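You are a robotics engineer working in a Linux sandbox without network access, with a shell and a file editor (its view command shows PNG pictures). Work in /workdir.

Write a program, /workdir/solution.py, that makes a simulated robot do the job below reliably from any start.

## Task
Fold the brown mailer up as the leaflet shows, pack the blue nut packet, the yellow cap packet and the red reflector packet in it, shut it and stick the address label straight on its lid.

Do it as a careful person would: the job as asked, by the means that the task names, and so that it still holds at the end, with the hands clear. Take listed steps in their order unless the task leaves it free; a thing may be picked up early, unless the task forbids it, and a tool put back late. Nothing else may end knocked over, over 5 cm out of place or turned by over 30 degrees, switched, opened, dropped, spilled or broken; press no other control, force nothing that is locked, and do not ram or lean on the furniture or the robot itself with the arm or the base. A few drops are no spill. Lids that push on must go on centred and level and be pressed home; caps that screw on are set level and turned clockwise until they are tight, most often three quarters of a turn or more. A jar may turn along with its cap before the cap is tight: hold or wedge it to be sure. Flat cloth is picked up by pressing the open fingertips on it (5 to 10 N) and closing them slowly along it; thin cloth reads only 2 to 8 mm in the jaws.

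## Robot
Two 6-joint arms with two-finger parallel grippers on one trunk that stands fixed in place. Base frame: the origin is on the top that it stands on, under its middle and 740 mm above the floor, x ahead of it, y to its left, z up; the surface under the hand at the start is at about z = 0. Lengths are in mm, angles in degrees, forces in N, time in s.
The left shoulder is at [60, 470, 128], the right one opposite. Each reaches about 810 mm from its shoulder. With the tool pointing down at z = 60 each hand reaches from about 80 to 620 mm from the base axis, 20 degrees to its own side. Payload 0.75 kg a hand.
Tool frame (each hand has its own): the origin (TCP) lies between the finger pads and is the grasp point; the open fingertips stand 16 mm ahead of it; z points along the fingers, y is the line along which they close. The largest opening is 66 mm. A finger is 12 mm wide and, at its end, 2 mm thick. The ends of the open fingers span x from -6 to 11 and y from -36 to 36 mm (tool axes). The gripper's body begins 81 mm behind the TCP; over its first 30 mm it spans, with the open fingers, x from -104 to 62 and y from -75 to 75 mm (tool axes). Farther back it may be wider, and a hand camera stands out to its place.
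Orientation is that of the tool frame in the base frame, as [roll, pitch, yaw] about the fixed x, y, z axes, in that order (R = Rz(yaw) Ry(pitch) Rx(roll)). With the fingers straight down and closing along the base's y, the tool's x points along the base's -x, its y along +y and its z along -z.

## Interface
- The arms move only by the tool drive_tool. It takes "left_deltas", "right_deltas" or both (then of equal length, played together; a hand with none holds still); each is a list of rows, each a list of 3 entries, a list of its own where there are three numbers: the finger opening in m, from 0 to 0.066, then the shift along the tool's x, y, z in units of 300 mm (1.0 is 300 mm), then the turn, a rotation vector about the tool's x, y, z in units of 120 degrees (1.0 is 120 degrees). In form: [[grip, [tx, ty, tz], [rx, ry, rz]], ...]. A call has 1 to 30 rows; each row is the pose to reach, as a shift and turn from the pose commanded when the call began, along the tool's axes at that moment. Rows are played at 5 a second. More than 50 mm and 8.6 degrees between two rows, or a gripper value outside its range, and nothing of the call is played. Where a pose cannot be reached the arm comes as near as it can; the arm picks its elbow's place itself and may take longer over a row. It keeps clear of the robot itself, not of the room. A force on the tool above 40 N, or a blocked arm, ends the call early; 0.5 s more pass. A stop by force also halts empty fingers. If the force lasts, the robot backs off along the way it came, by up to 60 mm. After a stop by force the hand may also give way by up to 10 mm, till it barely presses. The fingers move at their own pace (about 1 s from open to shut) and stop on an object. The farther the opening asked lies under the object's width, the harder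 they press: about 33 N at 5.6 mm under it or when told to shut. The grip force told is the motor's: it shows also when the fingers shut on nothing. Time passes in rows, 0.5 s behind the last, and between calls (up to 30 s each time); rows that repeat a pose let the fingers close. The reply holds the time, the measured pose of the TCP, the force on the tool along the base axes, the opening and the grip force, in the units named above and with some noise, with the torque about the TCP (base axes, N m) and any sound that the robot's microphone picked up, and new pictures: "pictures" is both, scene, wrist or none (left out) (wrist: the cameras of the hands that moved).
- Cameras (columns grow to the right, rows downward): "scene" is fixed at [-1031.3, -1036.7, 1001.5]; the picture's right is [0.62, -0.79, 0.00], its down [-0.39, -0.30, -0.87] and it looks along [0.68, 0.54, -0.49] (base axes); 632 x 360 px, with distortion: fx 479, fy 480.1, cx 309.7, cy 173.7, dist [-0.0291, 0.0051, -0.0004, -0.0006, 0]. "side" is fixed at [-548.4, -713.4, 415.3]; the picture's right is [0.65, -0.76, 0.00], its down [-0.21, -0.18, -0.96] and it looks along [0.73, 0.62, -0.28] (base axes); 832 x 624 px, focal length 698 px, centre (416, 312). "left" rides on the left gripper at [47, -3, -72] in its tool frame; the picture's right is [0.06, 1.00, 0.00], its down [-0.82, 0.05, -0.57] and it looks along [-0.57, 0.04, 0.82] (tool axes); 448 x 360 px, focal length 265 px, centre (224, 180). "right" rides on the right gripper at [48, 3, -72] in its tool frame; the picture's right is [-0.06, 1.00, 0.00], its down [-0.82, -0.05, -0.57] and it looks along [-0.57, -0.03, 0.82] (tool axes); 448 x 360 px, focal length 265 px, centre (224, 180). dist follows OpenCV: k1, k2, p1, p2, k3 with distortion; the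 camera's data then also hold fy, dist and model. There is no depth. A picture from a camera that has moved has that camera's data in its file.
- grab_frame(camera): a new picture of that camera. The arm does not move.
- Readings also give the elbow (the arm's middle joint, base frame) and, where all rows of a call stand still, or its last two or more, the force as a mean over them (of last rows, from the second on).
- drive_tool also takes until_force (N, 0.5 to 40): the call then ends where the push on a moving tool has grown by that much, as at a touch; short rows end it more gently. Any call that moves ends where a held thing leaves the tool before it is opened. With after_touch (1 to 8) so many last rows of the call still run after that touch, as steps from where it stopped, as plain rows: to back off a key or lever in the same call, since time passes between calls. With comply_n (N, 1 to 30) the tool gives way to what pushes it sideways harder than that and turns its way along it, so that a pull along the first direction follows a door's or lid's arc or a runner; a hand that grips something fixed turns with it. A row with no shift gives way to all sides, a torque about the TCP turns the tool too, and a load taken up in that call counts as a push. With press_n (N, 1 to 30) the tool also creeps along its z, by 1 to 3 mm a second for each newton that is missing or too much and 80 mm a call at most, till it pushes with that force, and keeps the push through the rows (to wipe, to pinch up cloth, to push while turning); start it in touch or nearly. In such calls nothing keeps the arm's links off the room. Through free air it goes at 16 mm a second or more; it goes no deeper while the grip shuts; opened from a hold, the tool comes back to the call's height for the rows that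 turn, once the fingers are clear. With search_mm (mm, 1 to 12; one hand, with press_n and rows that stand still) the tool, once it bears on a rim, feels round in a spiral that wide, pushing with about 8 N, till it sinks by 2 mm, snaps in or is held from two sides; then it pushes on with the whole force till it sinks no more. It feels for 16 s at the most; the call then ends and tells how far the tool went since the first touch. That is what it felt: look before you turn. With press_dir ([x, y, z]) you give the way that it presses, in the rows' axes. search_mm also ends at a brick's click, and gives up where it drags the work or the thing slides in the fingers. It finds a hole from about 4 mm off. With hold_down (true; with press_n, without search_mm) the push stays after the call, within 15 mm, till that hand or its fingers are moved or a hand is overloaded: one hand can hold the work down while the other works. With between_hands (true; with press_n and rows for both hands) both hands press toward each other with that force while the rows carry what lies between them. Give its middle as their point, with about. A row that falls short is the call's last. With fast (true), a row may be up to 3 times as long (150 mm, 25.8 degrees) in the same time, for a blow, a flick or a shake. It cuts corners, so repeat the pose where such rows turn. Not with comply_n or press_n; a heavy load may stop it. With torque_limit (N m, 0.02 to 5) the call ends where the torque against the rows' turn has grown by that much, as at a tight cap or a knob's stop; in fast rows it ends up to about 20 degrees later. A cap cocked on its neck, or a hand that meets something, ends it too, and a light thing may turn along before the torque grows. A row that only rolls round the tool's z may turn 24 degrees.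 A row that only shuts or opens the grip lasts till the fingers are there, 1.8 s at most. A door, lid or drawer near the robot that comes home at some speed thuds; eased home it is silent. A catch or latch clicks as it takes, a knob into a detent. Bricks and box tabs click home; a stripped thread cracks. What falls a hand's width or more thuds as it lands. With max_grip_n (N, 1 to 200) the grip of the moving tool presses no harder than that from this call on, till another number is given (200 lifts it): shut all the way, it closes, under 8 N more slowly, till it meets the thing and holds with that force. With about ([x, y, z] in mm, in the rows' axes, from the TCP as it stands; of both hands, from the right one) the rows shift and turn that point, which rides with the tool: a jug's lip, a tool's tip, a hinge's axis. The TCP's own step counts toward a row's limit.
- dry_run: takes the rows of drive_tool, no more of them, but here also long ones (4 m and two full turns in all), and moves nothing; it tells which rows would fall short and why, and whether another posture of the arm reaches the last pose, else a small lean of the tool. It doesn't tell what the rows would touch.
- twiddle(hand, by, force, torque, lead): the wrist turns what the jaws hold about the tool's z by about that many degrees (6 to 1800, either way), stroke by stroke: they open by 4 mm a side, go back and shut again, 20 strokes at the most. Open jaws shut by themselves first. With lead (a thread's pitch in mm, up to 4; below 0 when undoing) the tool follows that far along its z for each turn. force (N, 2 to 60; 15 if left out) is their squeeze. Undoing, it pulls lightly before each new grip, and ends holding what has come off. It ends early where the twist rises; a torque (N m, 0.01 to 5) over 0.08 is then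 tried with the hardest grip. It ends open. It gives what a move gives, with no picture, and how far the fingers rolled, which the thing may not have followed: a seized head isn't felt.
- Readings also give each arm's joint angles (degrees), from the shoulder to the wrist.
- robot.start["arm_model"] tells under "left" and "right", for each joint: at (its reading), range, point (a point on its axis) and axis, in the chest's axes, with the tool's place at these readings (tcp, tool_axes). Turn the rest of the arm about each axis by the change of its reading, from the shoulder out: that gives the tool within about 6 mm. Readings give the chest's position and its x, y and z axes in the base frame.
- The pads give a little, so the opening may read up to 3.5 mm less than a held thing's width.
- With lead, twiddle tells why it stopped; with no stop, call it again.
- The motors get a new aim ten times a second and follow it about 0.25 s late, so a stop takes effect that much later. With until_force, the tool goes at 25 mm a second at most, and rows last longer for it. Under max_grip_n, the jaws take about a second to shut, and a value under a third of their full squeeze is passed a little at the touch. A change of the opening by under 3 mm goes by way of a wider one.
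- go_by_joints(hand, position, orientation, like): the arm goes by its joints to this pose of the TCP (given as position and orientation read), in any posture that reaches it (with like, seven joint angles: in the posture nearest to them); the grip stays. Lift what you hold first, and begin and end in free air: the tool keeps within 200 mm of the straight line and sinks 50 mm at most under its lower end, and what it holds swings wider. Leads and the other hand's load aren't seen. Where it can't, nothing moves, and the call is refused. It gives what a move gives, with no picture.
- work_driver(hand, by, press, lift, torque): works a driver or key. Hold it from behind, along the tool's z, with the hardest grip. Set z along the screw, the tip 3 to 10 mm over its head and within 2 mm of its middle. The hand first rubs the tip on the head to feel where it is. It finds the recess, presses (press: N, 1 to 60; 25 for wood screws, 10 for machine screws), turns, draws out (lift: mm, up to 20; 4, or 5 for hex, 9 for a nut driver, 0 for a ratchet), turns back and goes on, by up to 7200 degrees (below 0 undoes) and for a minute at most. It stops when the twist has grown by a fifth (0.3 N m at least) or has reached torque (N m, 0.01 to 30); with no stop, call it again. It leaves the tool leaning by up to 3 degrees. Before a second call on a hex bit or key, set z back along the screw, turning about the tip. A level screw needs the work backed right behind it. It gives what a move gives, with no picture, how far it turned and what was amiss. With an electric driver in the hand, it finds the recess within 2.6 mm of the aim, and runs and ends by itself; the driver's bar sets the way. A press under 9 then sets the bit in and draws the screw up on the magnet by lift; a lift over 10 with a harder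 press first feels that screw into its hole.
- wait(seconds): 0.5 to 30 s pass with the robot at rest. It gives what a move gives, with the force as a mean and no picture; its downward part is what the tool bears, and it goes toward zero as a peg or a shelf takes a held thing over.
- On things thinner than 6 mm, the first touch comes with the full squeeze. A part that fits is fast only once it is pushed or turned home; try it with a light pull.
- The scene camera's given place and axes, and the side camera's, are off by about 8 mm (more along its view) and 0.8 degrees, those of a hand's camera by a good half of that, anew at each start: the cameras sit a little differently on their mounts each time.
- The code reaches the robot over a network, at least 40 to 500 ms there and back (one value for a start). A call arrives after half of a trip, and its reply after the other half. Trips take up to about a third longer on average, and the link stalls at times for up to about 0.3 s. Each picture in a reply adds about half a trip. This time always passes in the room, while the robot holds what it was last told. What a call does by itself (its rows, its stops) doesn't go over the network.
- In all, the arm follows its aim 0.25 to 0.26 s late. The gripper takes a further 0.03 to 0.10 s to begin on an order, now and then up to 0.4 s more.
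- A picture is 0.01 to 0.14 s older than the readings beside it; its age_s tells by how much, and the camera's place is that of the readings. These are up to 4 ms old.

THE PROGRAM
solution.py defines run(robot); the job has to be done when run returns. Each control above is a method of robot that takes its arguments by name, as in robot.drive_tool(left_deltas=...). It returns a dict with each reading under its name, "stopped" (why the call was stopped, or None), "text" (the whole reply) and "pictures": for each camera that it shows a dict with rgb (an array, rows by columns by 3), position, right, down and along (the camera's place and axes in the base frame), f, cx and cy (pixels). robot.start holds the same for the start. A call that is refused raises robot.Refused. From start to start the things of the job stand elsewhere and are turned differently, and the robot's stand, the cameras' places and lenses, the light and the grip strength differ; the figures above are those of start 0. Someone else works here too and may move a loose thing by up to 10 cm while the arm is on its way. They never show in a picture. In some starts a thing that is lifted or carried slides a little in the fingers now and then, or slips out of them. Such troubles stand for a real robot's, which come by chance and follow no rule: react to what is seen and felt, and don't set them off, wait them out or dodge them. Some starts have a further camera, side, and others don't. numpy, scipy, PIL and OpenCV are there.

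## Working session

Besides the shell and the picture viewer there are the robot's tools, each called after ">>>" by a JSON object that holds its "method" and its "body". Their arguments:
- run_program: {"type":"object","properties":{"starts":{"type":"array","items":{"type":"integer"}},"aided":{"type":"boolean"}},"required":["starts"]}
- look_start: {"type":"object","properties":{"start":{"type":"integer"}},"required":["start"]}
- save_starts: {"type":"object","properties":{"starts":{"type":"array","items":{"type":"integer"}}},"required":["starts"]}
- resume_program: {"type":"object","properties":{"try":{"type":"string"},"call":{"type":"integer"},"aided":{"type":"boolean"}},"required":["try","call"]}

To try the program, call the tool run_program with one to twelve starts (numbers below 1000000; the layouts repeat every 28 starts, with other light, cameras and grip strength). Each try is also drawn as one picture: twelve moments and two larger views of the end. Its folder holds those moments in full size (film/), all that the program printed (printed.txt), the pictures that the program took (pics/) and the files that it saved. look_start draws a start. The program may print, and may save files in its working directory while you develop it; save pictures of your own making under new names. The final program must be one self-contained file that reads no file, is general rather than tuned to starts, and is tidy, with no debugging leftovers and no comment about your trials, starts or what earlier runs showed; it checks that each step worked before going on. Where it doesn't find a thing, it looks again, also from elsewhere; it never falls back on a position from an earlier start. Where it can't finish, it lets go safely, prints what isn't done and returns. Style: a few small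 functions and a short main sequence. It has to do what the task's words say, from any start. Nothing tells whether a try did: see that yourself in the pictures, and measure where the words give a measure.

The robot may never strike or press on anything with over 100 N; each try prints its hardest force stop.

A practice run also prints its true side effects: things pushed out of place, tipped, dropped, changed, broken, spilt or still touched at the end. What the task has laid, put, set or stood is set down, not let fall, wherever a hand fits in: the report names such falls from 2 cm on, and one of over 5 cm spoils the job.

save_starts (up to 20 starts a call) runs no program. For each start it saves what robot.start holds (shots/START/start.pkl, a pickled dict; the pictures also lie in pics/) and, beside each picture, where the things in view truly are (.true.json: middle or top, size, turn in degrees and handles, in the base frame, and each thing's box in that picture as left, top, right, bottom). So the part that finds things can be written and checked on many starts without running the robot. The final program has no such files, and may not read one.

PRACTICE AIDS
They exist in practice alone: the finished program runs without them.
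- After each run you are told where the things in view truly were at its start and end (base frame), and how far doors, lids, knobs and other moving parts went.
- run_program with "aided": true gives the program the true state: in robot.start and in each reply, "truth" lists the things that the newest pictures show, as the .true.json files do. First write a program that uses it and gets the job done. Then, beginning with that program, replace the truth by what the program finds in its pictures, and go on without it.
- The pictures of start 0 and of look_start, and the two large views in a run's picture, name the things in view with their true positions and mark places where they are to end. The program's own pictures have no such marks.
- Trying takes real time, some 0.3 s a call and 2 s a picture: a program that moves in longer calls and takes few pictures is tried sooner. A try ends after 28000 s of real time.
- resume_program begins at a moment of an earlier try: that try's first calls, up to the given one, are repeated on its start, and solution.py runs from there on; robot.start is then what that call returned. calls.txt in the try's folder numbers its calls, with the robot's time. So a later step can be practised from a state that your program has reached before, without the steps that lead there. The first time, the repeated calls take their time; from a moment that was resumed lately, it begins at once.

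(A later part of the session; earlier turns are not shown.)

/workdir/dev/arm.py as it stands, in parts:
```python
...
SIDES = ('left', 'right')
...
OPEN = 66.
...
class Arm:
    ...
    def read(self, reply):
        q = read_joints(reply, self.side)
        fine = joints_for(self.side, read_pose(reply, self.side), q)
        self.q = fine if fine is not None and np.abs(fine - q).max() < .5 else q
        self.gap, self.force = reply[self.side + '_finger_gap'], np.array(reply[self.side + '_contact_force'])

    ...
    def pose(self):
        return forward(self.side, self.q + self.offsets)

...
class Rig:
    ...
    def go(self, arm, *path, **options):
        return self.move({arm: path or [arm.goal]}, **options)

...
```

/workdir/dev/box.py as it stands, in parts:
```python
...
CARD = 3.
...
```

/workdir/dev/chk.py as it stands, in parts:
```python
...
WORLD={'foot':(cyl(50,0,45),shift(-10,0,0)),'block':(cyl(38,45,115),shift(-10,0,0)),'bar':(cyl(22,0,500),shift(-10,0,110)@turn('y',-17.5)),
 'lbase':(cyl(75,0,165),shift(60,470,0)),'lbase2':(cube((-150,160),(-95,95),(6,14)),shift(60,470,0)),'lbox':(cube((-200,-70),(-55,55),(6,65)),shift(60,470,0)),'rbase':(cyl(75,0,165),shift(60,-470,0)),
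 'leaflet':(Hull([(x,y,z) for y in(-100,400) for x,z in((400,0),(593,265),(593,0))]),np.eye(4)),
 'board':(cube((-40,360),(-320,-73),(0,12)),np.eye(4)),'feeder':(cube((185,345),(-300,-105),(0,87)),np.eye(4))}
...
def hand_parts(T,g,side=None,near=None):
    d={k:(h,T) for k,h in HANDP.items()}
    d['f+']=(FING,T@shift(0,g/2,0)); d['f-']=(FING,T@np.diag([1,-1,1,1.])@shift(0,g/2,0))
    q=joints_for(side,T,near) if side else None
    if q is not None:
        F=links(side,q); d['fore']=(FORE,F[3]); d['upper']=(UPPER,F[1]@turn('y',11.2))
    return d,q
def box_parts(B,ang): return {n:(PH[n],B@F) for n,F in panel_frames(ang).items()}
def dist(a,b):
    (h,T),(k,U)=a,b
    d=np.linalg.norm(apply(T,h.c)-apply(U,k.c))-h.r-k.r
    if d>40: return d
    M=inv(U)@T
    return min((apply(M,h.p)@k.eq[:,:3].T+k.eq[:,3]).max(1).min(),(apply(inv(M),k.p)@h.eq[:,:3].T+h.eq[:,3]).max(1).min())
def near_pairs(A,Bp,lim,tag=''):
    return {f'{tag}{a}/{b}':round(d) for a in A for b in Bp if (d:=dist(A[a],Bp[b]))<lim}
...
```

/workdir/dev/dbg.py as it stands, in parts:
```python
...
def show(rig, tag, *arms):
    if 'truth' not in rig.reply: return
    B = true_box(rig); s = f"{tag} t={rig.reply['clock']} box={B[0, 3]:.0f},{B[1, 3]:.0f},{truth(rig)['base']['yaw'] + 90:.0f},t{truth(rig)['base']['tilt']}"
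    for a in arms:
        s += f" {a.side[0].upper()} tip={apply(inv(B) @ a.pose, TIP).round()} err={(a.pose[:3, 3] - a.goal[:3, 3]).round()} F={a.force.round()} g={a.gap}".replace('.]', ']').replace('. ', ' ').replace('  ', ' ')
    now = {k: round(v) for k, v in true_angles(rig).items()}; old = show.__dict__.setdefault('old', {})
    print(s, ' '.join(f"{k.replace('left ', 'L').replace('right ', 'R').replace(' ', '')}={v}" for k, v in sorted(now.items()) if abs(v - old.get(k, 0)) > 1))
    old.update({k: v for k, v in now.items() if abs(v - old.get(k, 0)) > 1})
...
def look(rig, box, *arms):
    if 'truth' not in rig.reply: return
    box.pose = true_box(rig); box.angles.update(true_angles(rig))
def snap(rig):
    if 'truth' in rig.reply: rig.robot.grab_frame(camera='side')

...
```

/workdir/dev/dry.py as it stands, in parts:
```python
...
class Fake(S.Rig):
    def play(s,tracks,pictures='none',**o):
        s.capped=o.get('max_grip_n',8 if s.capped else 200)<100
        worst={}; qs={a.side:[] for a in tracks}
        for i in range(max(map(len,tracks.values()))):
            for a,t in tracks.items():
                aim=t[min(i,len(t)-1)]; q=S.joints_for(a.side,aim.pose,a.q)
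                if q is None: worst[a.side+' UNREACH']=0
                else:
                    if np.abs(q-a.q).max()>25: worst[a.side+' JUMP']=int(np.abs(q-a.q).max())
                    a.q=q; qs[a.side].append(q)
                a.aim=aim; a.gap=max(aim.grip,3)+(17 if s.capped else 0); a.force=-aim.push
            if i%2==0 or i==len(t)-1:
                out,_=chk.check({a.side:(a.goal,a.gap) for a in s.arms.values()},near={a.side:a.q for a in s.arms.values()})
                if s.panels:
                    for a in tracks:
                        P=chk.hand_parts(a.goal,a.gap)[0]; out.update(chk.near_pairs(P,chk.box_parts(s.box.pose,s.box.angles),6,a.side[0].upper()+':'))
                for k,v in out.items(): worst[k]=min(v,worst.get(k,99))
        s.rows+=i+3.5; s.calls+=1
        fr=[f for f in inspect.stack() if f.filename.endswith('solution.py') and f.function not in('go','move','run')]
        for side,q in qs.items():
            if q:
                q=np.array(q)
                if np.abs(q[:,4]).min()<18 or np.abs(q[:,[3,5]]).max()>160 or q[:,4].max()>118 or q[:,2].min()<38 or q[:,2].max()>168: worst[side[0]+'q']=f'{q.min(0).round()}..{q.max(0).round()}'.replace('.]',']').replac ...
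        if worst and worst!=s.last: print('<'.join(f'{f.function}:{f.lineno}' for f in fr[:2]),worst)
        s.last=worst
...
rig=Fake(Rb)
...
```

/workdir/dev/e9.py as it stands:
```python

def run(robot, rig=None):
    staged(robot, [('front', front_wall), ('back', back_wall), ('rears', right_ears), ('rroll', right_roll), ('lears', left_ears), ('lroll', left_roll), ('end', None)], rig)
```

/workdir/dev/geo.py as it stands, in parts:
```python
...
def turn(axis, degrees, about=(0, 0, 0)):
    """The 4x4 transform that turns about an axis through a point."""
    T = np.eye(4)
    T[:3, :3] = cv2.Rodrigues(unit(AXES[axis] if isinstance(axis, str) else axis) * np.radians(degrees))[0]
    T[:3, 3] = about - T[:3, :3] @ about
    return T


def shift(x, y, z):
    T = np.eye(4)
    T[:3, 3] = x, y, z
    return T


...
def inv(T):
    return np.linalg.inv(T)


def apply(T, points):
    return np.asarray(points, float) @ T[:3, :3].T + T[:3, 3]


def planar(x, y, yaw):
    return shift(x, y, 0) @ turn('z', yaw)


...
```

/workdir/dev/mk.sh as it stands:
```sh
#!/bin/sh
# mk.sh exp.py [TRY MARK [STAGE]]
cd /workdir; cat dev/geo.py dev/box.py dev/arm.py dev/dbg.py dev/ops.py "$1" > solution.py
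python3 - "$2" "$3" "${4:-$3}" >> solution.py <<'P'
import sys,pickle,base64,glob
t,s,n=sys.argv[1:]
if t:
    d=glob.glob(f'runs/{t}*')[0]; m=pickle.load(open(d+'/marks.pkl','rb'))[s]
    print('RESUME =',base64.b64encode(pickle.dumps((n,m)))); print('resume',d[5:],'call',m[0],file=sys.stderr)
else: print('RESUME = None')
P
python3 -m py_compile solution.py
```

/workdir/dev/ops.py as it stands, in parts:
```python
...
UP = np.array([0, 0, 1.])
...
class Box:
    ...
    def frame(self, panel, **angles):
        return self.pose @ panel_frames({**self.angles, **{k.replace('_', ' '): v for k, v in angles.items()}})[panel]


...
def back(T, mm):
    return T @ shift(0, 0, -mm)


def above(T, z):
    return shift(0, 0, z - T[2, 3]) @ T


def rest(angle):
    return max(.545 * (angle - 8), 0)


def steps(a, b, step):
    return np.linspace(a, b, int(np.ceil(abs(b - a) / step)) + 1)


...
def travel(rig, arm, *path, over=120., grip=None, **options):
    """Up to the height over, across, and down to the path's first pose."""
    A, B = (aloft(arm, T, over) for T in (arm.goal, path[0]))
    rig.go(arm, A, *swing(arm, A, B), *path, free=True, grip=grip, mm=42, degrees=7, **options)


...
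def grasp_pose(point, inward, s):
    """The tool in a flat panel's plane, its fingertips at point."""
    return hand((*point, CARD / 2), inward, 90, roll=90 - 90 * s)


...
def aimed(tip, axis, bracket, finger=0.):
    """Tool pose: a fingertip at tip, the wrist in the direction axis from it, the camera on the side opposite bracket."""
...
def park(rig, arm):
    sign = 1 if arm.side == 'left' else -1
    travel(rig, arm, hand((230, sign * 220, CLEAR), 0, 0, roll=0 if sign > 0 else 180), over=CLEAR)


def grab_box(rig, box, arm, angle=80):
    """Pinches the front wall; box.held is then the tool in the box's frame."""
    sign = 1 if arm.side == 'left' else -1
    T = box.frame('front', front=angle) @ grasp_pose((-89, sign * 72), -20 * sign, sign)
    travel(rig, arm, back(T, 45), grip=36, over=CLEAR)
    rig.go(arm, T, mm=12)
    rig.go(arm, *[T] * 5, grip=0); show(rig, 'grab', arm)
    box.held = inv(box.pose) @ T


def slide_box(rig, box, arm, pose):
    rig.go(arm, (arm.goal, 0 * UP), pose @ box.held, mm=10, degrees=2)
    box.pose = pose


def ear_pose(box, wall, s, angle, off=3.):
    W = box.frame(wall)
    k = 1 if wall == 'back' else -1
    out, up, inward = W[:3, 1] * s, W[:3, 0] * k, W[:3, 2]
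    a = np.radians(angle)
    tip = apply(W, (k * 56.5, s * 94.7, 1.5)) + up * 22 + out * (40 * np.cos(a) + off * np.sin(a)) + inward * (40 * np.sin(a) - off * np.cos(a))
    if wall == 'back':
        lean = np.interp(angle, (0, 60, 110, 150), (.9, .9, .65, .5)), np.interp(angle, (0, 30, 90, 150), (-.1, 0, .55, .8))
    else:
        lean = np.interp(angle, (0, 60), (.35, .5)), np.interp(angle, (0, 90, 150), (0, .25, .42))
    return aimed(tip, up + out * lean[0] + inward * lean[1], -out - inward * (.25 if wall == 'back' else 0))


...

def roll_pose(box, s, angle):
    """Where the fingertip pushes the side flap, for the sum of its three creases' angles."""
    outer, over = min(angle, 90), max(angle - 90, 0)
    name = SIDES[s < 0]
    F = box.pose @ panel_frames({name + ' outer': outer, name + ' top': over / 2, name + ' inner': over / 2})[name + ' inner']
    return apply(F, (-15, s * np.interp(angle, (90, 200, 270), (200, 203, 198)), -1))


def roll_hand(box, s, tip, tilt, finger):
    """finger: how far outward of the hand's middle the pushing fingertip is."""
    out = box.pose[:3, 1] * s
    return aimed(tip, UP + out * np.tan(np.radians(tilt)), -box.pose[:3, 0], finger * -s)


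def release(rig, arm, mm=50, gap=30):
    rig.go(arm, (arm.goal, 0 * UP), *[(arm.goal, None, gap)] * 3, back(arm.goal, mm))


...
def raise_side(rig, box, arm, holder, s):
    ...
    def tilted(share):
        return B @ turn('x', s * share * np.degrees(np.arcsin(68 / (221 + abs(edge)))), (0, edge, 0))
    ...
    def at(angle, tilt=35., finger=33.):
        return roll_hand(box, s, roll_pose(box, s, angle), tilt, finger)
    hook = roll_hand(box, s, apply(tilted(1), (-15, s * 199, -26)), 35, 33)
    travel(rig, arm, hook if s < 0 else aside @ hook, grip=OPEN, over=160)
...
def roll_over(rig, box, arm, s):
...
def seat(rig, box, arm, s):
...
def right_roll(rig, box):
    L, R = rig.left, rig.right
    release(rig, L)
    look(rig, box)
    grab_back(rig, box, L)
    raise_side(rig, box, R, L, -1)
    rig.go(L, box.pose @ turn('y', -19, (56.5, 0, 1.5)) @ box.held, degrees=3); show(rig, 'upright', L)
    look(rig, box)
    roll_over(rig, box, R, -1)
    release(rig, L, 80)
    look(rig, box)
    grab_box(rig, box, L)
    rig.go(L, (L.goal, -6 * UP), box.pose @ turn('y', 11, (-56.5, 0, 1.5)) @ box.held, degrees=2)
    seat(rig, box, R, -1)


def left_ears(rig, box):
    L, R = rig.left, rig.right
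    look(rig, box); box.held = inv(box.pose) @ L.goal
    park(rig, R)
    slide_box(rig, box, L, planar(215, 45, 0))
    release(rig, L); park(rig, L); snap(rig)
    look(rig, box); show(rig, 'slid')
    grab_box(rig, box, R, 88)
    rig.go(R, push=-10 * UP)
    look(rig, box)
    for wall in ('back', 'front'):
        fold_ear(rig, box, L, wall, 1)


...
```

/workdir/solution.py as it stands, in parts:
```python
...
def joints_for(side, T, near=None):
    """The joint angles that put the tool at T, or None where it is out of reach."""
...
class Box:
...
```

View /workdir/start0/pics/000_side.png

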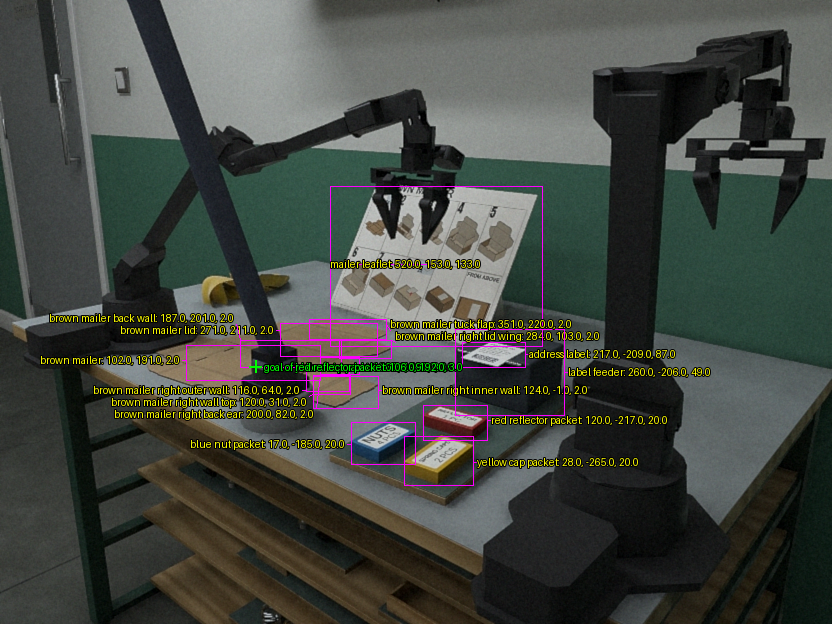

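```bash
cd /workdir; python3 - <<'E'
import re
s=open('dev/ops.py').read()
a=s.index('def ear_pose'); b=s.index('def roll_pose')
s=s[:a]+'''# For each ear the strokes that fold it: (its angle, the hand's lean outward, its lean inward, its roll).
EAR_STROKES = {
    ('right', 'back'): [[(0, .9, -.1, -14), (30, .9, 0, -14), (60, .9, .28, -14), (90, .75, .55, -14), (160, .5, .8, -14)]],
    ('right', 'front'): [[(0, .35, 0, 0), (60, .5, .17, 0), (160, .5, .42, 0)]],
    ('left', 'back'): [[(0, .8, -.3, 0), (50, .8, -.1, 0), (90, .8, .1, 0)], [(30, .1, .7, 90), (168, .1, .7, 90)]],
    ('left', 'front'): [[(0, .3, 0, 0), (60, .35, .17, 0), (168, .3, .42, 0)]]}


def ear_pose(box, wall, s, stroke, angle, off=3.):
    W = box.frame(wall)
    k = 1 if wall == 'back' else -1
    out, up, inward = W[:3, 1] * s, W[:3, 0] * k, W[:3, 2]
    angles, *columns = np.array(stroke).T
    lean_out, lean_in, roll = (np.interp(angle, angles, c) for c in columns)
    a, roll = np.radians([angle, roll])
    tip = (apply(W, (k * 56.5, s * 94.7, CARD / 2)) + up * 22 + out * (40 * np.cos(a) + off * np.sin(a))
           + inward * (40 * np.sin(a) - off * np.cos(a)))
    return aimed(tip, up + out * lean_out + inward * lean_in, inward * np.sin(roll) - out * np.cos(roll))


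def fold_ear(rig, box, arm, wall, s):
    for stroke in EAR_STROKES[SIDES[s < 0], wall]:
        def at(angle, off=3.):
            return ear_pose(box, wall, s, stroke, angle, off)
        first, top = stroke[0][0], stroke[-1][0]
        box.angles[f'{SIDES[s < 0]} {wall} ear'] = first * 1.5
        travel(rig, arm, back(at(first, 24), 50) if first else shift(0, 0, 50) @ at(0, 28), grip=0, over=130)
        rig.go(arm, at(first, 24 - first / 2), free=True)
        rig.go(arm, *[at(x) for x in steps(first, top, 6)], mm=8); show(rig, f'{wall} ear {top}', arm)
        rig.go(arm, *[at(x) for x in steps(top, rest(top) - 18, 10)], back(at(rest(top) - 18, 8), 50), mm=12)
        look(rig, box); show(rig, 'released', arm)
    box.angles[f'{SIDES[s < 0]} {wall} ear'] = 82


'''+s[b:]
s=s.replace("def grab_box(rig, box, arm, angle=80):","def grab_box(rig, box, arm, angle=80):").replace("grasp_pose((-89, sign * 72), -20 * sign, sign)","grasp_pose((-89, sign * 72), -20 if sign > 0 else 12, sign)")
s=s.replace("slide_box(rig, box, L, planar(215, 45, 0))","slide_box(rig, box, L, planar(235, 55, 0))")
s=s.replace("return aimed(tip, UP + out * np.tan(np.radians(tilt)), -box.pose[:3, 0], finger * -s)","return aimed(tip, UP + out * np.tan(np.radians(tilt)), -box.pose[:3, 0], finger * -s)")
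open('dev/ops.py','w').write(s)
E
sh dev/mk.sh dev/e9.py; python3 dev/dry.py 2>&1 | cut -c1-260 | tail -42
```

```text
travel:455<try_prise:481 {'lq': '[-103  -15   38    0   50  -63]..[-64  36 137   3 107 -21]'}
try_prise:484<prise:503 {'L:f-/table': -1}
try_prise:484<prise:503 {'L:f+/table': 0}
travel:455<back_wall:545 {'L:rail/leaflet': 9}
back_wall:547<staged:389 {'L:rail/leaflet': 10}
travel:455<fold_ear:616 {'R:f+/right wing': 3, 'R:f-/right wing': 4}
fold_ear:617<right_ears:703 {'R:motor/feeder': 10}
fold_ear:618<right_ears:703 {'R:motor/feeder': 11, 'rq': '[ 52  25  72 -29  17 -54]..[ 78  40 102  60  44  12]'}
fold_ear:619<right_ears:703 {'R:cam/feeder': 13, 'rq': '[ 65  15  72 -29  17 -38]..[ 78  40 108  36  44  12]'}
fold_ear:617<right_ears:703 {'R:rail/block': 9}
fold_ear:618<right_ears:703 {'LR:bracket/bracket': 19}
travel:455<raise_side:661 {'R:rail/feeder': 7, 'R:f+/feeder': 5}
raise_side:664<right_roll:711 {'R:rail/feeder': 8, 'R:f+/feeder': 6}
seat:692<right_roll:719 {'LR:bracket/rail': 18}
let_up:473<seat:693 {'LR:bracket/rail': 18, 'rq': '[  76   48   34    0   89 -104]..[  76   49   43    0   97 -104]'}
travel:455<park:572 {'rq': '[  56   -9   38   -0   98 -104]..[ 76  43  89   0 112 -34]'}
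travel:455<fold_ear:616 {'L:f-/left wing': 3}
fold_ear:617<left_ears:733 {'L:rail/leaflet': 11}
fold_ear:618<left_ears:733 {'LR:rail/bracket': 18, 'LR:motor/bracket': 12, 'LR:bracket/bracket': 22}
fold_ear:619<left_ears:733 {'LR:motor/bracket': 12, 'LR:bracket/bracket': 22, 'LR:rail/bracket': 19}
fold_ear:618<left_ears:733 {'LR:bracket/bracket': -10}
raise_side:657<left_roll:739 {'R:cam/feeder': 3}
travel:455<raise_side:661 {'R:cam/feeder': 3, 'left UNREACH': 0, 'left JUMP': 344, 'lq': '[ -56  -32  122  -49   42 -174]..[-29 -14 151 -12  59 171]'}
raise_side:662<left_roll:739 {'R:cam/feeder': 3, 'left UNREACH': 0, 'L:UNREACH': 0, 'lq': '[ -31  -20  151  -49   41 -175]..[ -31  -20  151  -49   41 -175]'}
raise_side:664<left_roll:739 {'left UNREACH': 0, 'L:UNREACH': 0, 'R:cam/feeder': 4, 'left JUMP': 348, 'lq': '[-41 -18 144 -46  38 172]..[-40 -17 145 -45  38 174]'}
raise_side:666<left_roll:739 {'lq': '[-54 -18 128 -45  38 147]..[-41 -11 144 -32  40 172]'}
roll_over:672<left_roll:741 {'LR:f+/bracket': 5}
roll_over:673<left_roll:741 {'LR:f+/bracket': 5, 'lq': '[-57  -7 127 -52  29 156]..[-54  -6 133 -44  31 167]'}
roll_over:674<left_roll:741 {'LR:rail/bracket': 13}
roll_over:676<left_roll:741 {'LR:rail/bracket': 6, 'LR:f+/bracket': 17}
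roll_over:676<left_roll:741 {'LR:rail/bracket': 4, 'LR:f+/bracket': 17}
roll_over:678<left_roll:741 {'LR:rail/bracket': 8}
roll_over:679<left_roll:741 {'LR:rail/bracket': 16}
seat:686<left_roll:742 {'LR:rail/bracket': 12}
seat:685<left_roll:742 {'LR:rail/bracket': 16}
seat:686<left_roll:742 {'LR:rail/bracket': 12}
seat:688<left_roll:742 {'LR:rail/bracket': 16}
seat:689<left_roll:742 {'LR:rail/bracket': 9}
seat:691<left_roll:742 {'LR:rail/bracket': 6}
seat:692<left_roll:742 {'LR:rail/bracket': 4}
calls 134 sim s 331.0
```

```bash
cd /workdir; python3 - <<'E'
s=open('dev/ops.py').read()
a=s.index('def left_ears')
s=s[:a]+'''def grab_side(rig, box, arm, s):
    T = roll_hand(box, s, apply(box.pose, (-15, s * 94.6, 30)), 0, 0)
    travel(rig, arm, back(T, 50), grip=34, over=130)
    rig.go(arm, T, mm=12)
    rig.go(arm, *[T] * 5, grip=0); show(rig, 'grab', arm)
    box.held = inv(box.pose) @ T


def left_ears(rig, box):
    L, R = rig.left, rig.right
    release(rig, L); park(rig, L)
    look(rig, box)
    grab_side(rig, box, R, -1)
    slide_box(rig, box, R, planar(225, 45, 0))
    rig.go(R, push=-10 * UP)
    look(rig, box); show(rig, 'slid', R); box.held = inv(box.pose) @ R.goal
    for wall in ('back', 'front'):
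        fold_ear(rig, box, L, wall, 1)


def left_roll(rig, box):
    L, R = rig.left, rig.right
    slide_box(rig, box, R, planar(245, 45, 12))
    snap(rig); look(rig, box); box.held = inv(box.pose) @ R.goal
    raise_side(rig, box, L, R, 1); snap(rig)
    look(rig, box)
    roll_over(rig, box, L, 1)
    seat(rig, box, L, 1); snap(rig)
'''
open('dev/ops.py','w').write(s)
E
sh dev/mk.sh dev/e9.py; python3 dev/dry.py 2>&1 | cut -c1-260 | tail -n +16
```

```text
travel:455<grab_side:724 {'rq': '[  76   46   38   -0   91 -104]..[  76   47   41    0   97 -104]'}
travel:455<fold_ear:616 {'L:f-/left wing': 3}
fold_ear:618<left_ears:739 {'LR:rail/rail': 12}
fold_ear:618<left_ears:739 {'LR:bracket/rail': 3}
raise_side:657<left_roll:746 {'R:f+/feeder': 0}
raise_side:664<left_roll:746 {'R:f+/feeder': 2}
roll_over:673<left_roll:748 {'lq': '[-63  -7 127 -37  18 127]..[-62  -5 134 -27  21 138]'}
calls 134 sim s 324.0
```

```bash
cd /workdir; sed -i "s/('left', 'front'): \[\[(0, .3, 0, 0), (60, .35, .17, 0), (168, .3, .42, 0)\]\]/('left', 'front'): [[(0, .3, 0, -20), (60, .35, .17, -30), (168, .35, .42, -60)]]/; s/(30, .1, .7, 90), (168, .1, .7, 90)/(30, .1, .7, 90), (168, .2, .7, 90)/; s/planar(245, 45, 12)/planar(240, 58, 8)/; s/planar(225, 45, 0)/planar(228, 48, 0)/" dev/ops.py; sh dev/mk.sh dev/e9.py; python3 dev/dry.py 2>&1 | cut -c1-260 | tail -n +17; sh dev/mk.sh dev/e9.py 035 end lears
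```

```text
travel:455<fold_ear:616 {'L:f-/left wing': 3}
fold_ear:618<left_ears:739 {'LR:rail/rail': 18}
raise_side:657<left_roll:746 {'R:f+/feeder': 12}
travel:455<raise_side:661 {'R:f+/feeder': 12, 'lq': '[-58 -39 122 -46  34  71]..[-38 -14 157 -12  58 170]'}
raise_side:662<left_roll:746 {'R:f+/feeder': 12, 'lq': '[-45 -27 152 -47  28 164]..[-39 -22 156 -46  33 168]'}
raise_side:664<left_roll:746 {'lq': '[-48 -23 148 -46  28 154]..[-46 -22 152 -39  30 163]'}
calls 134 sim s 321.8resume 035_start0 call 126
```

>>> {"method": "resume_program", "body": {"try": "035_start0", "call": 126, "aided": true}}

```text
start 0: the program crashed; ended at 367 s after 23 calls; force stops 0; side effects: spares box right side is still touched; spares box right inner is still touched; spares box left dust is still touched; picture: runs/036_start0/film.png
truly, at the start (base frame, mm): brown mailer middle [102.0, 191.0, 2.0], turned -83.0 degrees; blue nut packet middle [17.0, -185.0, 20.0], turned 3.0 degrees; brown mailer inside top [106.0, 192.0, 3.0], turned -83.0 degrees; yellow cap packet middle [28.0, -265.0, 20.0], turned 7.0 degrees; red reflector packet middle [120.0, -217.0, 20.0], turned -83.0 degrees; address label middle [217.0, -209.0, 87.0], turned -85.0 degrees; brown mailer right lid wing middle [284.0, 103.0, 2.0], turned to 0.0 degrees (shut 90.0, open 0.0); brown mailer right back ear middle [200.0, 82.0, 2.0], turned to 0.0 degrees (shut 90.0, open 0.0); brown mailer right inner wall middle [124.0, -1.0, 2.0], turned to 0.0 degrees (shut 90.0, open 0.0); label feeder middle [260.0, -206.0, 49.0], turned -85.0 degrees; brown mailer right wall top middle [120.0, 31.0, 2.0], turned to 0.0 degrees (shut 90.0, open 0.0); brown mailer right outer wall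 middle [116.0, 64.0, 2.0], turned to -0.0 degrees (shut 90.0, open 0.0); brown mailer lid middle [271.0, 211.0, 2.0], turned to -0.0 degrees (shut 90.0, open 0.0); mailer leaflet middle [520.0, 153.0, 133.0], turned -94.0 degrees; brown mailer back wall middle [187.0, 201.0, 2.0], turned to -0.0 degrees (shut 90.0, open 0.0); brown mailer tuck flap middle [351.0, 220.0, 2.0], turned to -0.0 degrees (shut 90.0, open 0.0)
truly, at the end (base frame, mm): brown mailer middle [247.0, 53.0, 21.0], turned -84.0 degrees; blue nut packet middle [17.0, -185.0, 20.0], turned 3.0 degrees; yellow cap packet middle [28.0, -265.0, 20.0], turned 7.0 degrees; red reflector packet middle [120.0, -217.0, 20.0], turned -83.0 degrees; address label middle [217.0, -209.0, 87.0], turned -85.0 degrees; brown mailer right inner wall middle [257.0, -43.0, 33.0], turned to 99.3 degrees (shut 90.0, open 0.0); brown mailer right wall top middle [257.0, -52.0, 61.0], turned to 81.1 degrees (shut 90.0, open 0.0); brown mailer right outer wall middle [257.0, -49.0, 31.0], turned to 89.7 degrees (shut 90.0, open 0.0); brown mailer left outer wall middle [234.0, 178.0, 46.0], turned to 0.3 degrees (shut 90.0, open 0.0); brown mailer left front ear middle [207.0, 136.0, 66.0], turned to 91.2 degrees (shut 90.0, open 0.0); brown mailer left back ear middle [272.0, 149.0, 70.0], turned to 76.1 degrees (shut 90.0, open 0.0); brown mailer left inner wall middle [227.0, 241.0, 59.0], turned to 0.2 degrees (shut 90.0, open 0.0); brown mailer front wall middle [192.0, 41.0, 49.0], turned to 91.2 degrees (shut 90.0, open 0.0); brown mailer right lid wing middle [331.0, -68.0, 111.0], turned to 0.5 degrees (shut 90.0, open 0.0); brown mailer left lid wing middle [313.0, 144.0, 153.0], turned to -10.0 degrees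 (shut 90.0, open 0.0); brown mailer back wall middle [307.0, 53.0, 50.0], turned to 83.3 degrees (shut 90.0, open 0.0)
truly, parts that move: brown mailer right lid wing turns from 90 (shut) to 0 (open) degrees: 0 at the start, 0 to 0.5 on the way, 0.5 at the end; brown mailer right back ear turns from 90 (shut) to 0 (open) degrees: 0 at the start, 0 to 0 on the way, 0 at the end; brown mailer right inner wall turns from 90 (shut) to 0 (open) degrees: 0 at the start, 0 to 108 on the way, 99.3 at the end; brown mailer right wall top turns from 90 (shut) to 0 (open) degrees: 0 at the start, 0 to 82.6 on the way, 81.1 at the end; brown mailer right outer wall turns from 90 (shut) to 0 (open) degrees: -0 at the start, -0 to 90.1 on the way, 89.7 at the end; brown mailer lid turns from 90 (shut) to 0 (open) degrees: -0 at the start, -0 to 1.7 on the way, 1.7 at the end; brown mailer back wall turns from 90 (shut) to 0 (open) degrees: -0 at the start, -0 to 91.3 on the way, 83.3 at the end; brown mailer tuck flap turns from 90 (shut) to 0 (open) degrees: -0 at the start, -0 to 20 on the way, 20 at the end
-2 2 1] g=0.0 back=91 Lbackear=164
released t=343.0 box=233,48,-2,t0 L tip=[-10 123 66] err=[ 1 -0 -5] F=[ 1 1 -3] g=0.0 Lbackear=86
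front ear 168 t=357.0 box=233,48,-2,t0 L tip=[-43 54 23] err=[ 2 -2 -0] F=[-1 3 -0] g=0.0 back=83 Lfrontear=170 Lwing=-7
released t=361.1 box=233,48,-2,t0 L tip=[-12 134 66] err=[-1 1 -3] F=[-1 -0 -2] g=0.0 Lbackear=76 Lfrontear=91
== lroll 146
tilted t=366.8 box=247,53,6,t11 R tip=[ -15 -100  31] err=[ 4 -0 0] F=[3 3 1] g=8.4 Lwing=-10 Rtop=81
Traceback (most recent call last):
  File "solution.py", line 752, in run
    staged(robot, [('front', front_wall), ('back', back_wall), ('rears', right_ears), ('rroll', right_roll), ('lears', left_ears), ('lroll', left_roll), ('end', None)], rig)
    ~~~~~~^^^^^^^^^^^^^^^^^^^^^^^^^^^^^^^^^^^^^^^^^^^^^^^^^^^^^^^^^^^^^^^^^^^^^^^^^^^^^^^^^^^^^^^^^^^^^^^^^^^^^^^^^^^^^^^^^^^^^^^^^^^^^^^^^^^^^^^^^^^^^^^^^^^^^^^^^^^^^^^^^^^
  File "solution.py", line 389, in staged
    if f: f(rig, box)
          ~^^^^^^^^^^
  File "solution.py", line 746, in left_roll
    raise_side(rig, box, L, R, 1); snap(rig)
    ~~~~~~~~~~^^^^^^^^^^^^^^^^^^^
  File "solution.py", line 661, in raise_side
    travel(rig, arm, hook if s < 0 else aside @ hook, grip=OPEN, over=160)
    ~~~~~~^^^^^^^^^^^^^^^^^^^^^^^^^^^^^^^^^^^^^^^^^^^^^^^^^^^^^^^^^^^^^^^^
  File "solution.py", line 455, in travel
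    rig.go(arm, A, *swing(arm, A, B), *path, free=True, grip=grip, mm=42, degrees=7, **options)
    ~~~~~~^^^^^^^^^^^^^^^^^^^^^^^^^^^^^^^^^^^^^^^^^^^^^^^^^^^^^^^^^^^^^^^^^^^^^^^^^^^^^^^^^^^^^
  File "solution.py", line 322, in go
    return self.move({arm: path or [arm.goal]}, **options)
           ~~~~~~~~~^^^^^^^^^^^^^^^^^^^^^^^^^^^^^^^^^^^^^^
  File "solution.py", line 315, in move
    stopped = self.play({arm: arm.track(path, grip, push, mm, degrees) for arm, path in paths.items()}, **options)
  File "solution.py", line 287, in play
    plans[arm] = aims, arm.commands(aims)
                       ~~~~~~~~~~~~^^^^^^
  File "solution.py", line 242, in commands
    last, q = q, self.joints(aim, q)
                 ~~~~~~~~~~~^^^^^^^^
  File "solution.py", line 233, in joints
    raise Trouble(f'the {self.side} hand cannot reach {aim.pose[:3, 3].round()}')
<run_path>.Trouble: the left hand cannot reach [206. 266.  70.]
```

```bash
cd /workdir; head -12 runs/036_start0/printed.txt | cut -c1-200; python3 - <<'E'
s=open('dev/dry.py').read()
s=s.replace("""                if s.panels:
                    for a in tracks:
                        P=chk.hand_parts(a.goal,a.gap)[0]; out.update(chk.near_pairs(P,chk.box_parts(s.box.pose,s.box.angles),6,a.side[0].upper()+':'))
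""","""                bp=chk.box_parts(s.box.pose,s.box.angles); high={k:v for k,v in bp.items() if k in('lid','tuck','left wing','right wing')} if s.box.angles.get('back',0)>60 else {}
                for a in tracks:
                    P=chk.hand_parts(a.goal,a.gap)[0]; out.update(chk.near_pairs(P,bp if s.panels else high,6,a.side[0].upper()+':'))
""")
open('dev/dry.py','w').write(s)
s=open('dev/ops.py').read()
s=s.replace('''def roll_hand(box, s, tip, tilt, finger):''','''def roll_hand(box, s, tip, tilt, finger, roll=0):''')
s=s.replace('''-box.pose[:3, 0], finger * -s)''','''(box.pose @ turn('z', roll))[:3, 0] * -1, finger * -s)''')
s=s.replace('''        return roll_hand(box, s, roll_pose(box, s, angle), tilt, finger)
    hook = roll_hand(box, s, apply(tilted(1), (-15, s * 199, -26)), 35, 33)''','''        return roll_hand(box, s, roll_pose(box, s, angle), tilt, finger, np.interp(angle, (35, 92), (roll, 0)))
    roll = 25 if s > 0 else 0
    hook = roll_hand(box, s, apply(tilted(1), (-15, s * 199, -26)), 35, 33, roll)''')
s=s.replace("    seat(rig, box, R, -1)\n","    seat(rig, box, R, -1)\n    box.angles.update(back=86, front=90)\n")
open('dev/ops.py','w').write(s)
E
sh dev/mk.sh dev/e9.py; python3 dev/dry.py 2>&1 | cut -c1-260 | tail -n +6
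```

```text
== lears 126
grab t=307.4 box=220,171,0,t0 R tip=[-16 -95 30] err=[0 0 0] F=[-1 -3 3] g=8.4 back=84 front=91 Lfrontear=-2 lid=2 Rinner=98 Router=90 Rtop=83 tuck=20
slid t=312.6 box=229,51,0,t0 R tip=[-15 -96 30] err=[1 1 0] F=[ 1 2 13] g=8.4 
back ear 90 t=321.4 box=228,51,1,t0 L tip=[21 99 26] err=[-1 1 -2] F=[ 3 -1 -1] g=0.0 Lbackear=92 Lwing=-5
released t=325.1 box=228,50,1,t0 L tip=[ 64 164 60] err=[ 0 -1 -2] F=[ 0 0 -3] g=0.0 Lbackear=46
back ear 168 t=338.9 box=233,48,-2,t0 L tip=[39 60 20] err=[-1 -0 -4] F=[-2 2 1] g=0.0 back=91 Lbackear=164
released t=343.0 box=233,48,-2,t0 L tip=[-10 123 66] err=[ 1 -0 -5] F=[ 1 1 -3] g=0.0 Lbackear=86
front ear 168 t=357.0 box=233,48,-2,t0 L tip=[-43 54 23] err=[ 2 -2 -0] F=[-1 3 -0] g=0.0 back=83 Lfrontear=170 Lwing=-7
released t=361.1 box=233,48,-2,t0 L tip=[-12 134 66] err=[-1 1 -3] F=[-1 -0 -2] g=0.0 Lbackear=76 Lfrontear=91
== lroll 146
tilted t=366.8 box=247,53,6,t11 R tip=[ -15 -100  31] err=[ 4 -0 0] F=[3 3 1] g=8.4 Lwing=-10 Rtop=81
Traceback (most recent call last):
slide_box:586<right_ears:700 {'L:rail/left wing': -8, 'L:rail/lid': -9, 'L:rail/tuck': 4, 'L:motor/lid': -27, 'L:motor/left wing': -11, 'L:cam/lid': 1, 'L:cam/left wing': -1, 'L:f+/lid': -5, 'L:f+/left wing': 0, 'L:motor/tuck': -27, 'L:f-/lid': -7, 'L:bracket/
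travel:455<fold_ear:616 {'R:f+/right wing': 3, 'R:f-/right wing': 4}
fold_ear:617<right_ears:704 {'R:motor/feeder': 10}
fold_ear:618<right_ears:704 {'R:motor/feeder': 11, 'rq': '[ 52  25  72 -29  17 -54]..[ 78  40 102  60  44  12]'}
fold_ear:619<right_ears:704 {'R:cam/feeder': 13, 'rq': '[ 65  15  72 -29  17 -38]..[ 78  40 108  36  44  12]'}
fold_ear:617<right_ears:704 {'R:rail/block': 9}
fold_ear:618<right_ears:704 {'LR:bracket/bracket': 19}
grab_back:647<right_roll:711 {'L:f+/lid': 6, 'L:f-/lid': -3, 'L:f-/left wing': -6}
raise_side:657<right_roll:712 {'L:f+/lid': 4, 'L:f-/lid': -3, 'L:f-/left wing': -6, 'L:f+/left wing': 2}
travel:455<raise_side:662 {'R:rail/feeder': 7, 'R:f+/feeder': 5}
raise_side:663<right_roll:712 {'R:rail/feeder': 7, 'R:f+/feeder': 5, 'L:f+/left wing': 0, 'L:f-/left wing': -4, 'L:f+/lid': 0, 'L:f-/lid': -1}
raise_side:665<right_roll:712 {'R:rail/feeder': 8, 'R:f+/feeder': 6, 'L:f+/lid': 0, 'L:f+/left wing': 1, 'L:f-/lid': -3, 'L:f-/left wing': -6}
raise_side:666<right_roll:712 {'L:f+/lid': 6, 'L:f-/lid': -3, 'L:f-/left wing': -6}
right_roll:713<staged:389 {'L:f+/lid': -3, 'L:f+/left wing': -11, 'L:f-/lid': -2, 'L:f-/left wing': -2}
release:639<right_roll:716 {'L:f+/lid': -4, 'L:f+/left wing': -6}
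seat:693<right_roll:720 {'LR:bracket/rail': 18}
let_up:473<seat:694 {'LR:bracket/rail': 18, 'rq': '[  76   48   34    0   89 -104]..[  76   49   43    0   97 -104]'}
travel:455<grab_side:726 {'R:cam/tuck': 4, 'rq': '[  76   46   38   -0   91 -104]..[  76   47   41    0   97 -104]'}
travel:455<fold_ear:616 {'L:f+/left wing': 3}
fold_ear:618<left_ears:741 {'L:bracket/left wing': -2, 'L:bracket/tuck': 6, 'L:f+/left wing': 4, 'L:rail/left wing': -2}
fold_ear:619<left_ears:741 {'L:rail/left wing': -2, 'L:bracket/tuck': 6, 'L:f+/left wing': 4, 'L:bracket/left wing': 0}
fold_ear:617<left_ears:741 {'L:cam/left wing': 5}
fold_ear:618<left_ears:741 {'LR:rail/rail': 19, 'L:cam/lid': 5, 'L:cam/left wing': 4}
fold_ear:618<left_ears:741 {'L:rail/left wing': -8, 'L:rail/lid': -8, 'L:motor/left wing': -1, 'L:cam/left wing': -3, 'L:motor/lid': 4, 'L:motor/tuck': 4, 'LR:rail/rail': 21}
fold_ear:619<left_ears:741 {'LR:rail/rail': 21, 'L:motor/lid': 4, 'L:motor/tuck': 4, 'L:motor/left wing': -1, 'L:rail/lid': -8, 'L:cam/left wing': -1, 'L:rail/left wing': -8}
slide_box:586<left_roll:746 {'R:cam/lid': -8, 'R:cam/right wing': -8}
raise_side:657<left_roll:748 {'R:f+/feeder': 12}
travel:455<raise_side:662 {'R:f+/feeder': 12, 'L:rail/tuck': 3, 'L:f+/left wing': -4}
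raise_side:663<left_roll:748 {'R:f+/feeder': 12}
seat:687<left_roll:751 {'L:cam/lid': 3, 'L:cam/left wing': 3}
seat:687<left_roll:751 {'L:cam/lid': 3, 'L:cam/left wing': 3}
let_up:473<seat:694 {'L:cam/tuck': 2}
calls 134 sim s 322.8
```

```bash
cd /workdir; cat > dev/t.py <<'E'
import sys; sys.path[:0]=['/workdir/dev','/workdir']
from chk import *
import solution as S
from scipy.optimize import minimize
np.set_printoptions(precision=2,suppress=True)
box=S.Box(); box.pose=planar(228,48,0); 
H=S.roll_hand(box,-1,apply(box.pose,(-15,-94.6,30)),0,0); HP=hand_parts(H,8)[0]
def clear(wall,stroke,angs,offs,detail=False):
    worst={}
    for back in (84,90):
      box.angles=dict(front=90,back=back,lid=2,tuck=20); bp=box_parts(box.pose,box.angles)
      obst={**{k:bp[k] for k in('lid','left wing','tuck')},**{k:HP[k] for k in ('rail','bracket','motor')},'leaf':WORLD['leaflet']}
      for a,o in zip(angs,offs):
        T=S.ear_pose(box,wall,1,stroke,a,o); q=joints_for('left',T)
        if q is None: return -50
        P=hand_parts(T,0)[0]
        worst['q5']=min(worst.get('q5',99),q[4]-8); worst['q6']=min(worst.get('q6',99),170-abs(q[5]))
        for k,p in P.items():
            for m,ob in obst.items():
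                d=dist(p,ob)
                if d<25: worst[k+'/'+m]=min(worst.get(k+'/'+m,99),round(d,1))
    return worst if detail else min(worst.values())
for wall,angs,offs,x0 in (('back',(0,0,40,75),(24,3,3,3),(.8,-.3,0,.8,.1,0)),('back',(25,25,90,130,168),(12,3,3,3,3),(.1,.7,90,.2,.7,90))):
    f=lambda x:[(angs[0],x[0],x[1],x[2]*100),(angs[-1],x[3],x[4],x[5]*100)]
    x=np.array(x0,float); x[[2,5]]/=100; best=clear(wall,f(x),angs,offs); rng=np.random.default_rng(0)
    for i in range(160):
        y=x+rng.normal(0,.15,6)*(rng.random(6)<.5); y[[0,3]]=y[[0,3]].clip(-.1,1.2); c=clear(wall,f(y),angs,offs)
        if c>best: x,best=y,c
    print(wall,x,best,clear(wall,f(x),angs,offs,True))
print(clear('front',[(0,.3,0,-50),(60,.3,.1,-70),(162,.25,.25,-90)],(0,0,60,110,162),(24,3,3,3,3),True))
E
time python3 dev/t.py
```

```text
back [ 1.2  -0.44  0.27  1.2   0.44 -0.32] 17.8 {'q5': np.float64(18.41038115362059), 'q6': np.float64(21.969080866573876), 'rail/leaf': np.float64(23.1), 'cam/leaf': np.float64(22.6), 'bracket/left wing': np.float64(17.8), 'f+/left wing': np.float64(24.1)}
back [0.38 1.68 1.15 0.73 3.29 1.43] 22.7 {'q5': np.float64(39.205537297574125), 'q6': np.float64(70.25381809383951), 'f-/lid': np.float64(22.7), 'f-/left wing': np.float64(23.2)}
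{'q5': np.float64(24.43981542679783), 'q6': np.float64(33.628497473754976), 'rail/lid': np.float64(11.2), 'rail/tuck': np.float64(19.6), 'cam/left wing': np.float64(-1.2), 'motor/tuck': np.float64(2.0), 'cam/lid': np.float64(1.9), 'rail/left wing': np.float64(11.4), 'motor/left wing': np.float64(13.0), 'motor/lid': np.float64(12.0), 'f+/lid': np.float64(20.6), 'f+/left wing': np.float64(20.1)}
real	0m7.044s
user	0m7.170s
sys	0m0.064s
```

```bash
cd /workdir; python3 - <<'E'
s=open('dev/t.py').read()
s=s[:s.index('for wall,angs')]+'''
print(clear('back',[(0,1,-.35,20),(75,1.1,.35,-25)],(0,0,40,75),(24,3,3,3),True))
print(clear('back',[(25,.25,.9,100),(168,.3,.9,100)],(25,25,90,130,168),(12,3,3,3,3),True))
print(clear('front',[(0,.3,0,-50),(80,.4,-.12,-70),(120,.4,-.05,-80),(162,.3,.2,-90)],(0,0,60,90,110,135,162),(24,3,3,3,3,3,3),True))
'''
open('dev/t.py','w').write(s)
s=open('dev/ops.py').read()
a=s.index("    ('left', 'back'):"); b=s.index('def ear_pose')
s=s[:a]+'''    ('left', 'back'): [[(0, 1, -.35, 20), (75, 1.1, .35, -25)], [(22, .25, .9, 100), (168, .3, .9, 100)]],
    ('left', 'front'): [[(0, .3, 0, -50), (80, .4, -.12, -70), (120, .4, -.05, -80), (160, .3, .2, -90)]]}


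'''+s[b:]
s=s.replace("    travel(rig, arm, hook if s < 0 else aside @ hook, grip=OPEN, over=160)","    if s > 0:\n        rig.go(arm, shift(*(B[:3, 1] * 70)) @ above(arm.goal, 160), free=True)\n    travel(rig, arm, hook if s < 0 else aside @ hook, grip=OPEN, over=160)")
open('dev/ops.py','w').write(s)
E
python3 dev/t.py | sed 's/np.float64//g'; sh dev/mk.sh dev/e9.py; python3 dev/dry.py 2>&1 | cut -c1-260 | tail -n +22;  sh dev/mk.sh dev/e9.py 035 end lears
```

```text
{'q5': (15.891708113451259), 'q6': (30.146367873187245), 'rail/leaf': (23.6), 'bracket/left wing': (11.9), 'f+/left wing': (19.3), 'f-/left wing': (23.9)}
{'q5': (23.526331591745674), 'q6': 99, 'cam/left wing': (10.4), 'f+/left wing': (15.8), 'f-/left wing': (12.8), 'rail/rail': (23.0), 'cam/lid': (11.1), 'f+/lid': (14.8), 'f-/lid': (12.8)}
{'q5': (17.44620776395389), 'q6': (33.10131670033843), 'cam/left wing': (12.2), 'cam/lid': (12.1), 'rail/lid': (23.1), 'rail/left wing': (23.2), 'rail/tuck': (24.2), 'motor/tuck': (10.2)}
let_up:473<seat:696 {'LR:bracket/rail': 18, 'rq': '[  76   48   34    0   89 -104]..[  76   49   43    0   97 -104]'}
travel:455<grab_side:728 {'R:cam/tuck': 4, 'rq': '[  76   46   38   -0   91 -104]..[  76   47   41    0   97 -104]'}
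travel:455<fold_ear:616 {'L:f+/left wing': 0, 'L:f-/left wing': 1}
slide_box:586<left_roll:748 {'R:cam/lid': -8, 'R:cam/right wing': -8}
raise_side:657<left_roll:750 {'R:f+/feeder': 12}
seat:689<left_roll:753 {'L:cam/lid': 3, 'L:cam/left wing': 3}
seat:689<left_roll:753 {'L:cam/lid': 3, 'L:cam/left wing': 3}
let_up:473<seat:696 {'L:cam/tuck': 2}
calls 135 sim s 324.5resume 035_start0 call 126
```

```bash
cd /workdir; sed -i 's/shift(0, 0, 50) @ at(0, 28), grip=0, over=130)/shift(0, 0, 50) @ at(0, 28), grip=0, over=85 if first else 130)/' dev/ops.py; sh dev/mk.sh dev/e9.py; python3 dev/dry.py 2>&1 | cut -c1-260 | grep left_ears\\\|fold_ear:616;  sh dev/mk.sh dev/e9.py 035 end lears
```

```text
travel:455<fold_ear:616 {'R:f+/right wing': 3, 'R:f-/right wing': 4}
travel:455<fold_ear:616 {'L:f+/left wing': 0, 'L:f-/left wing': 1}resume 035_start0 call 126
```

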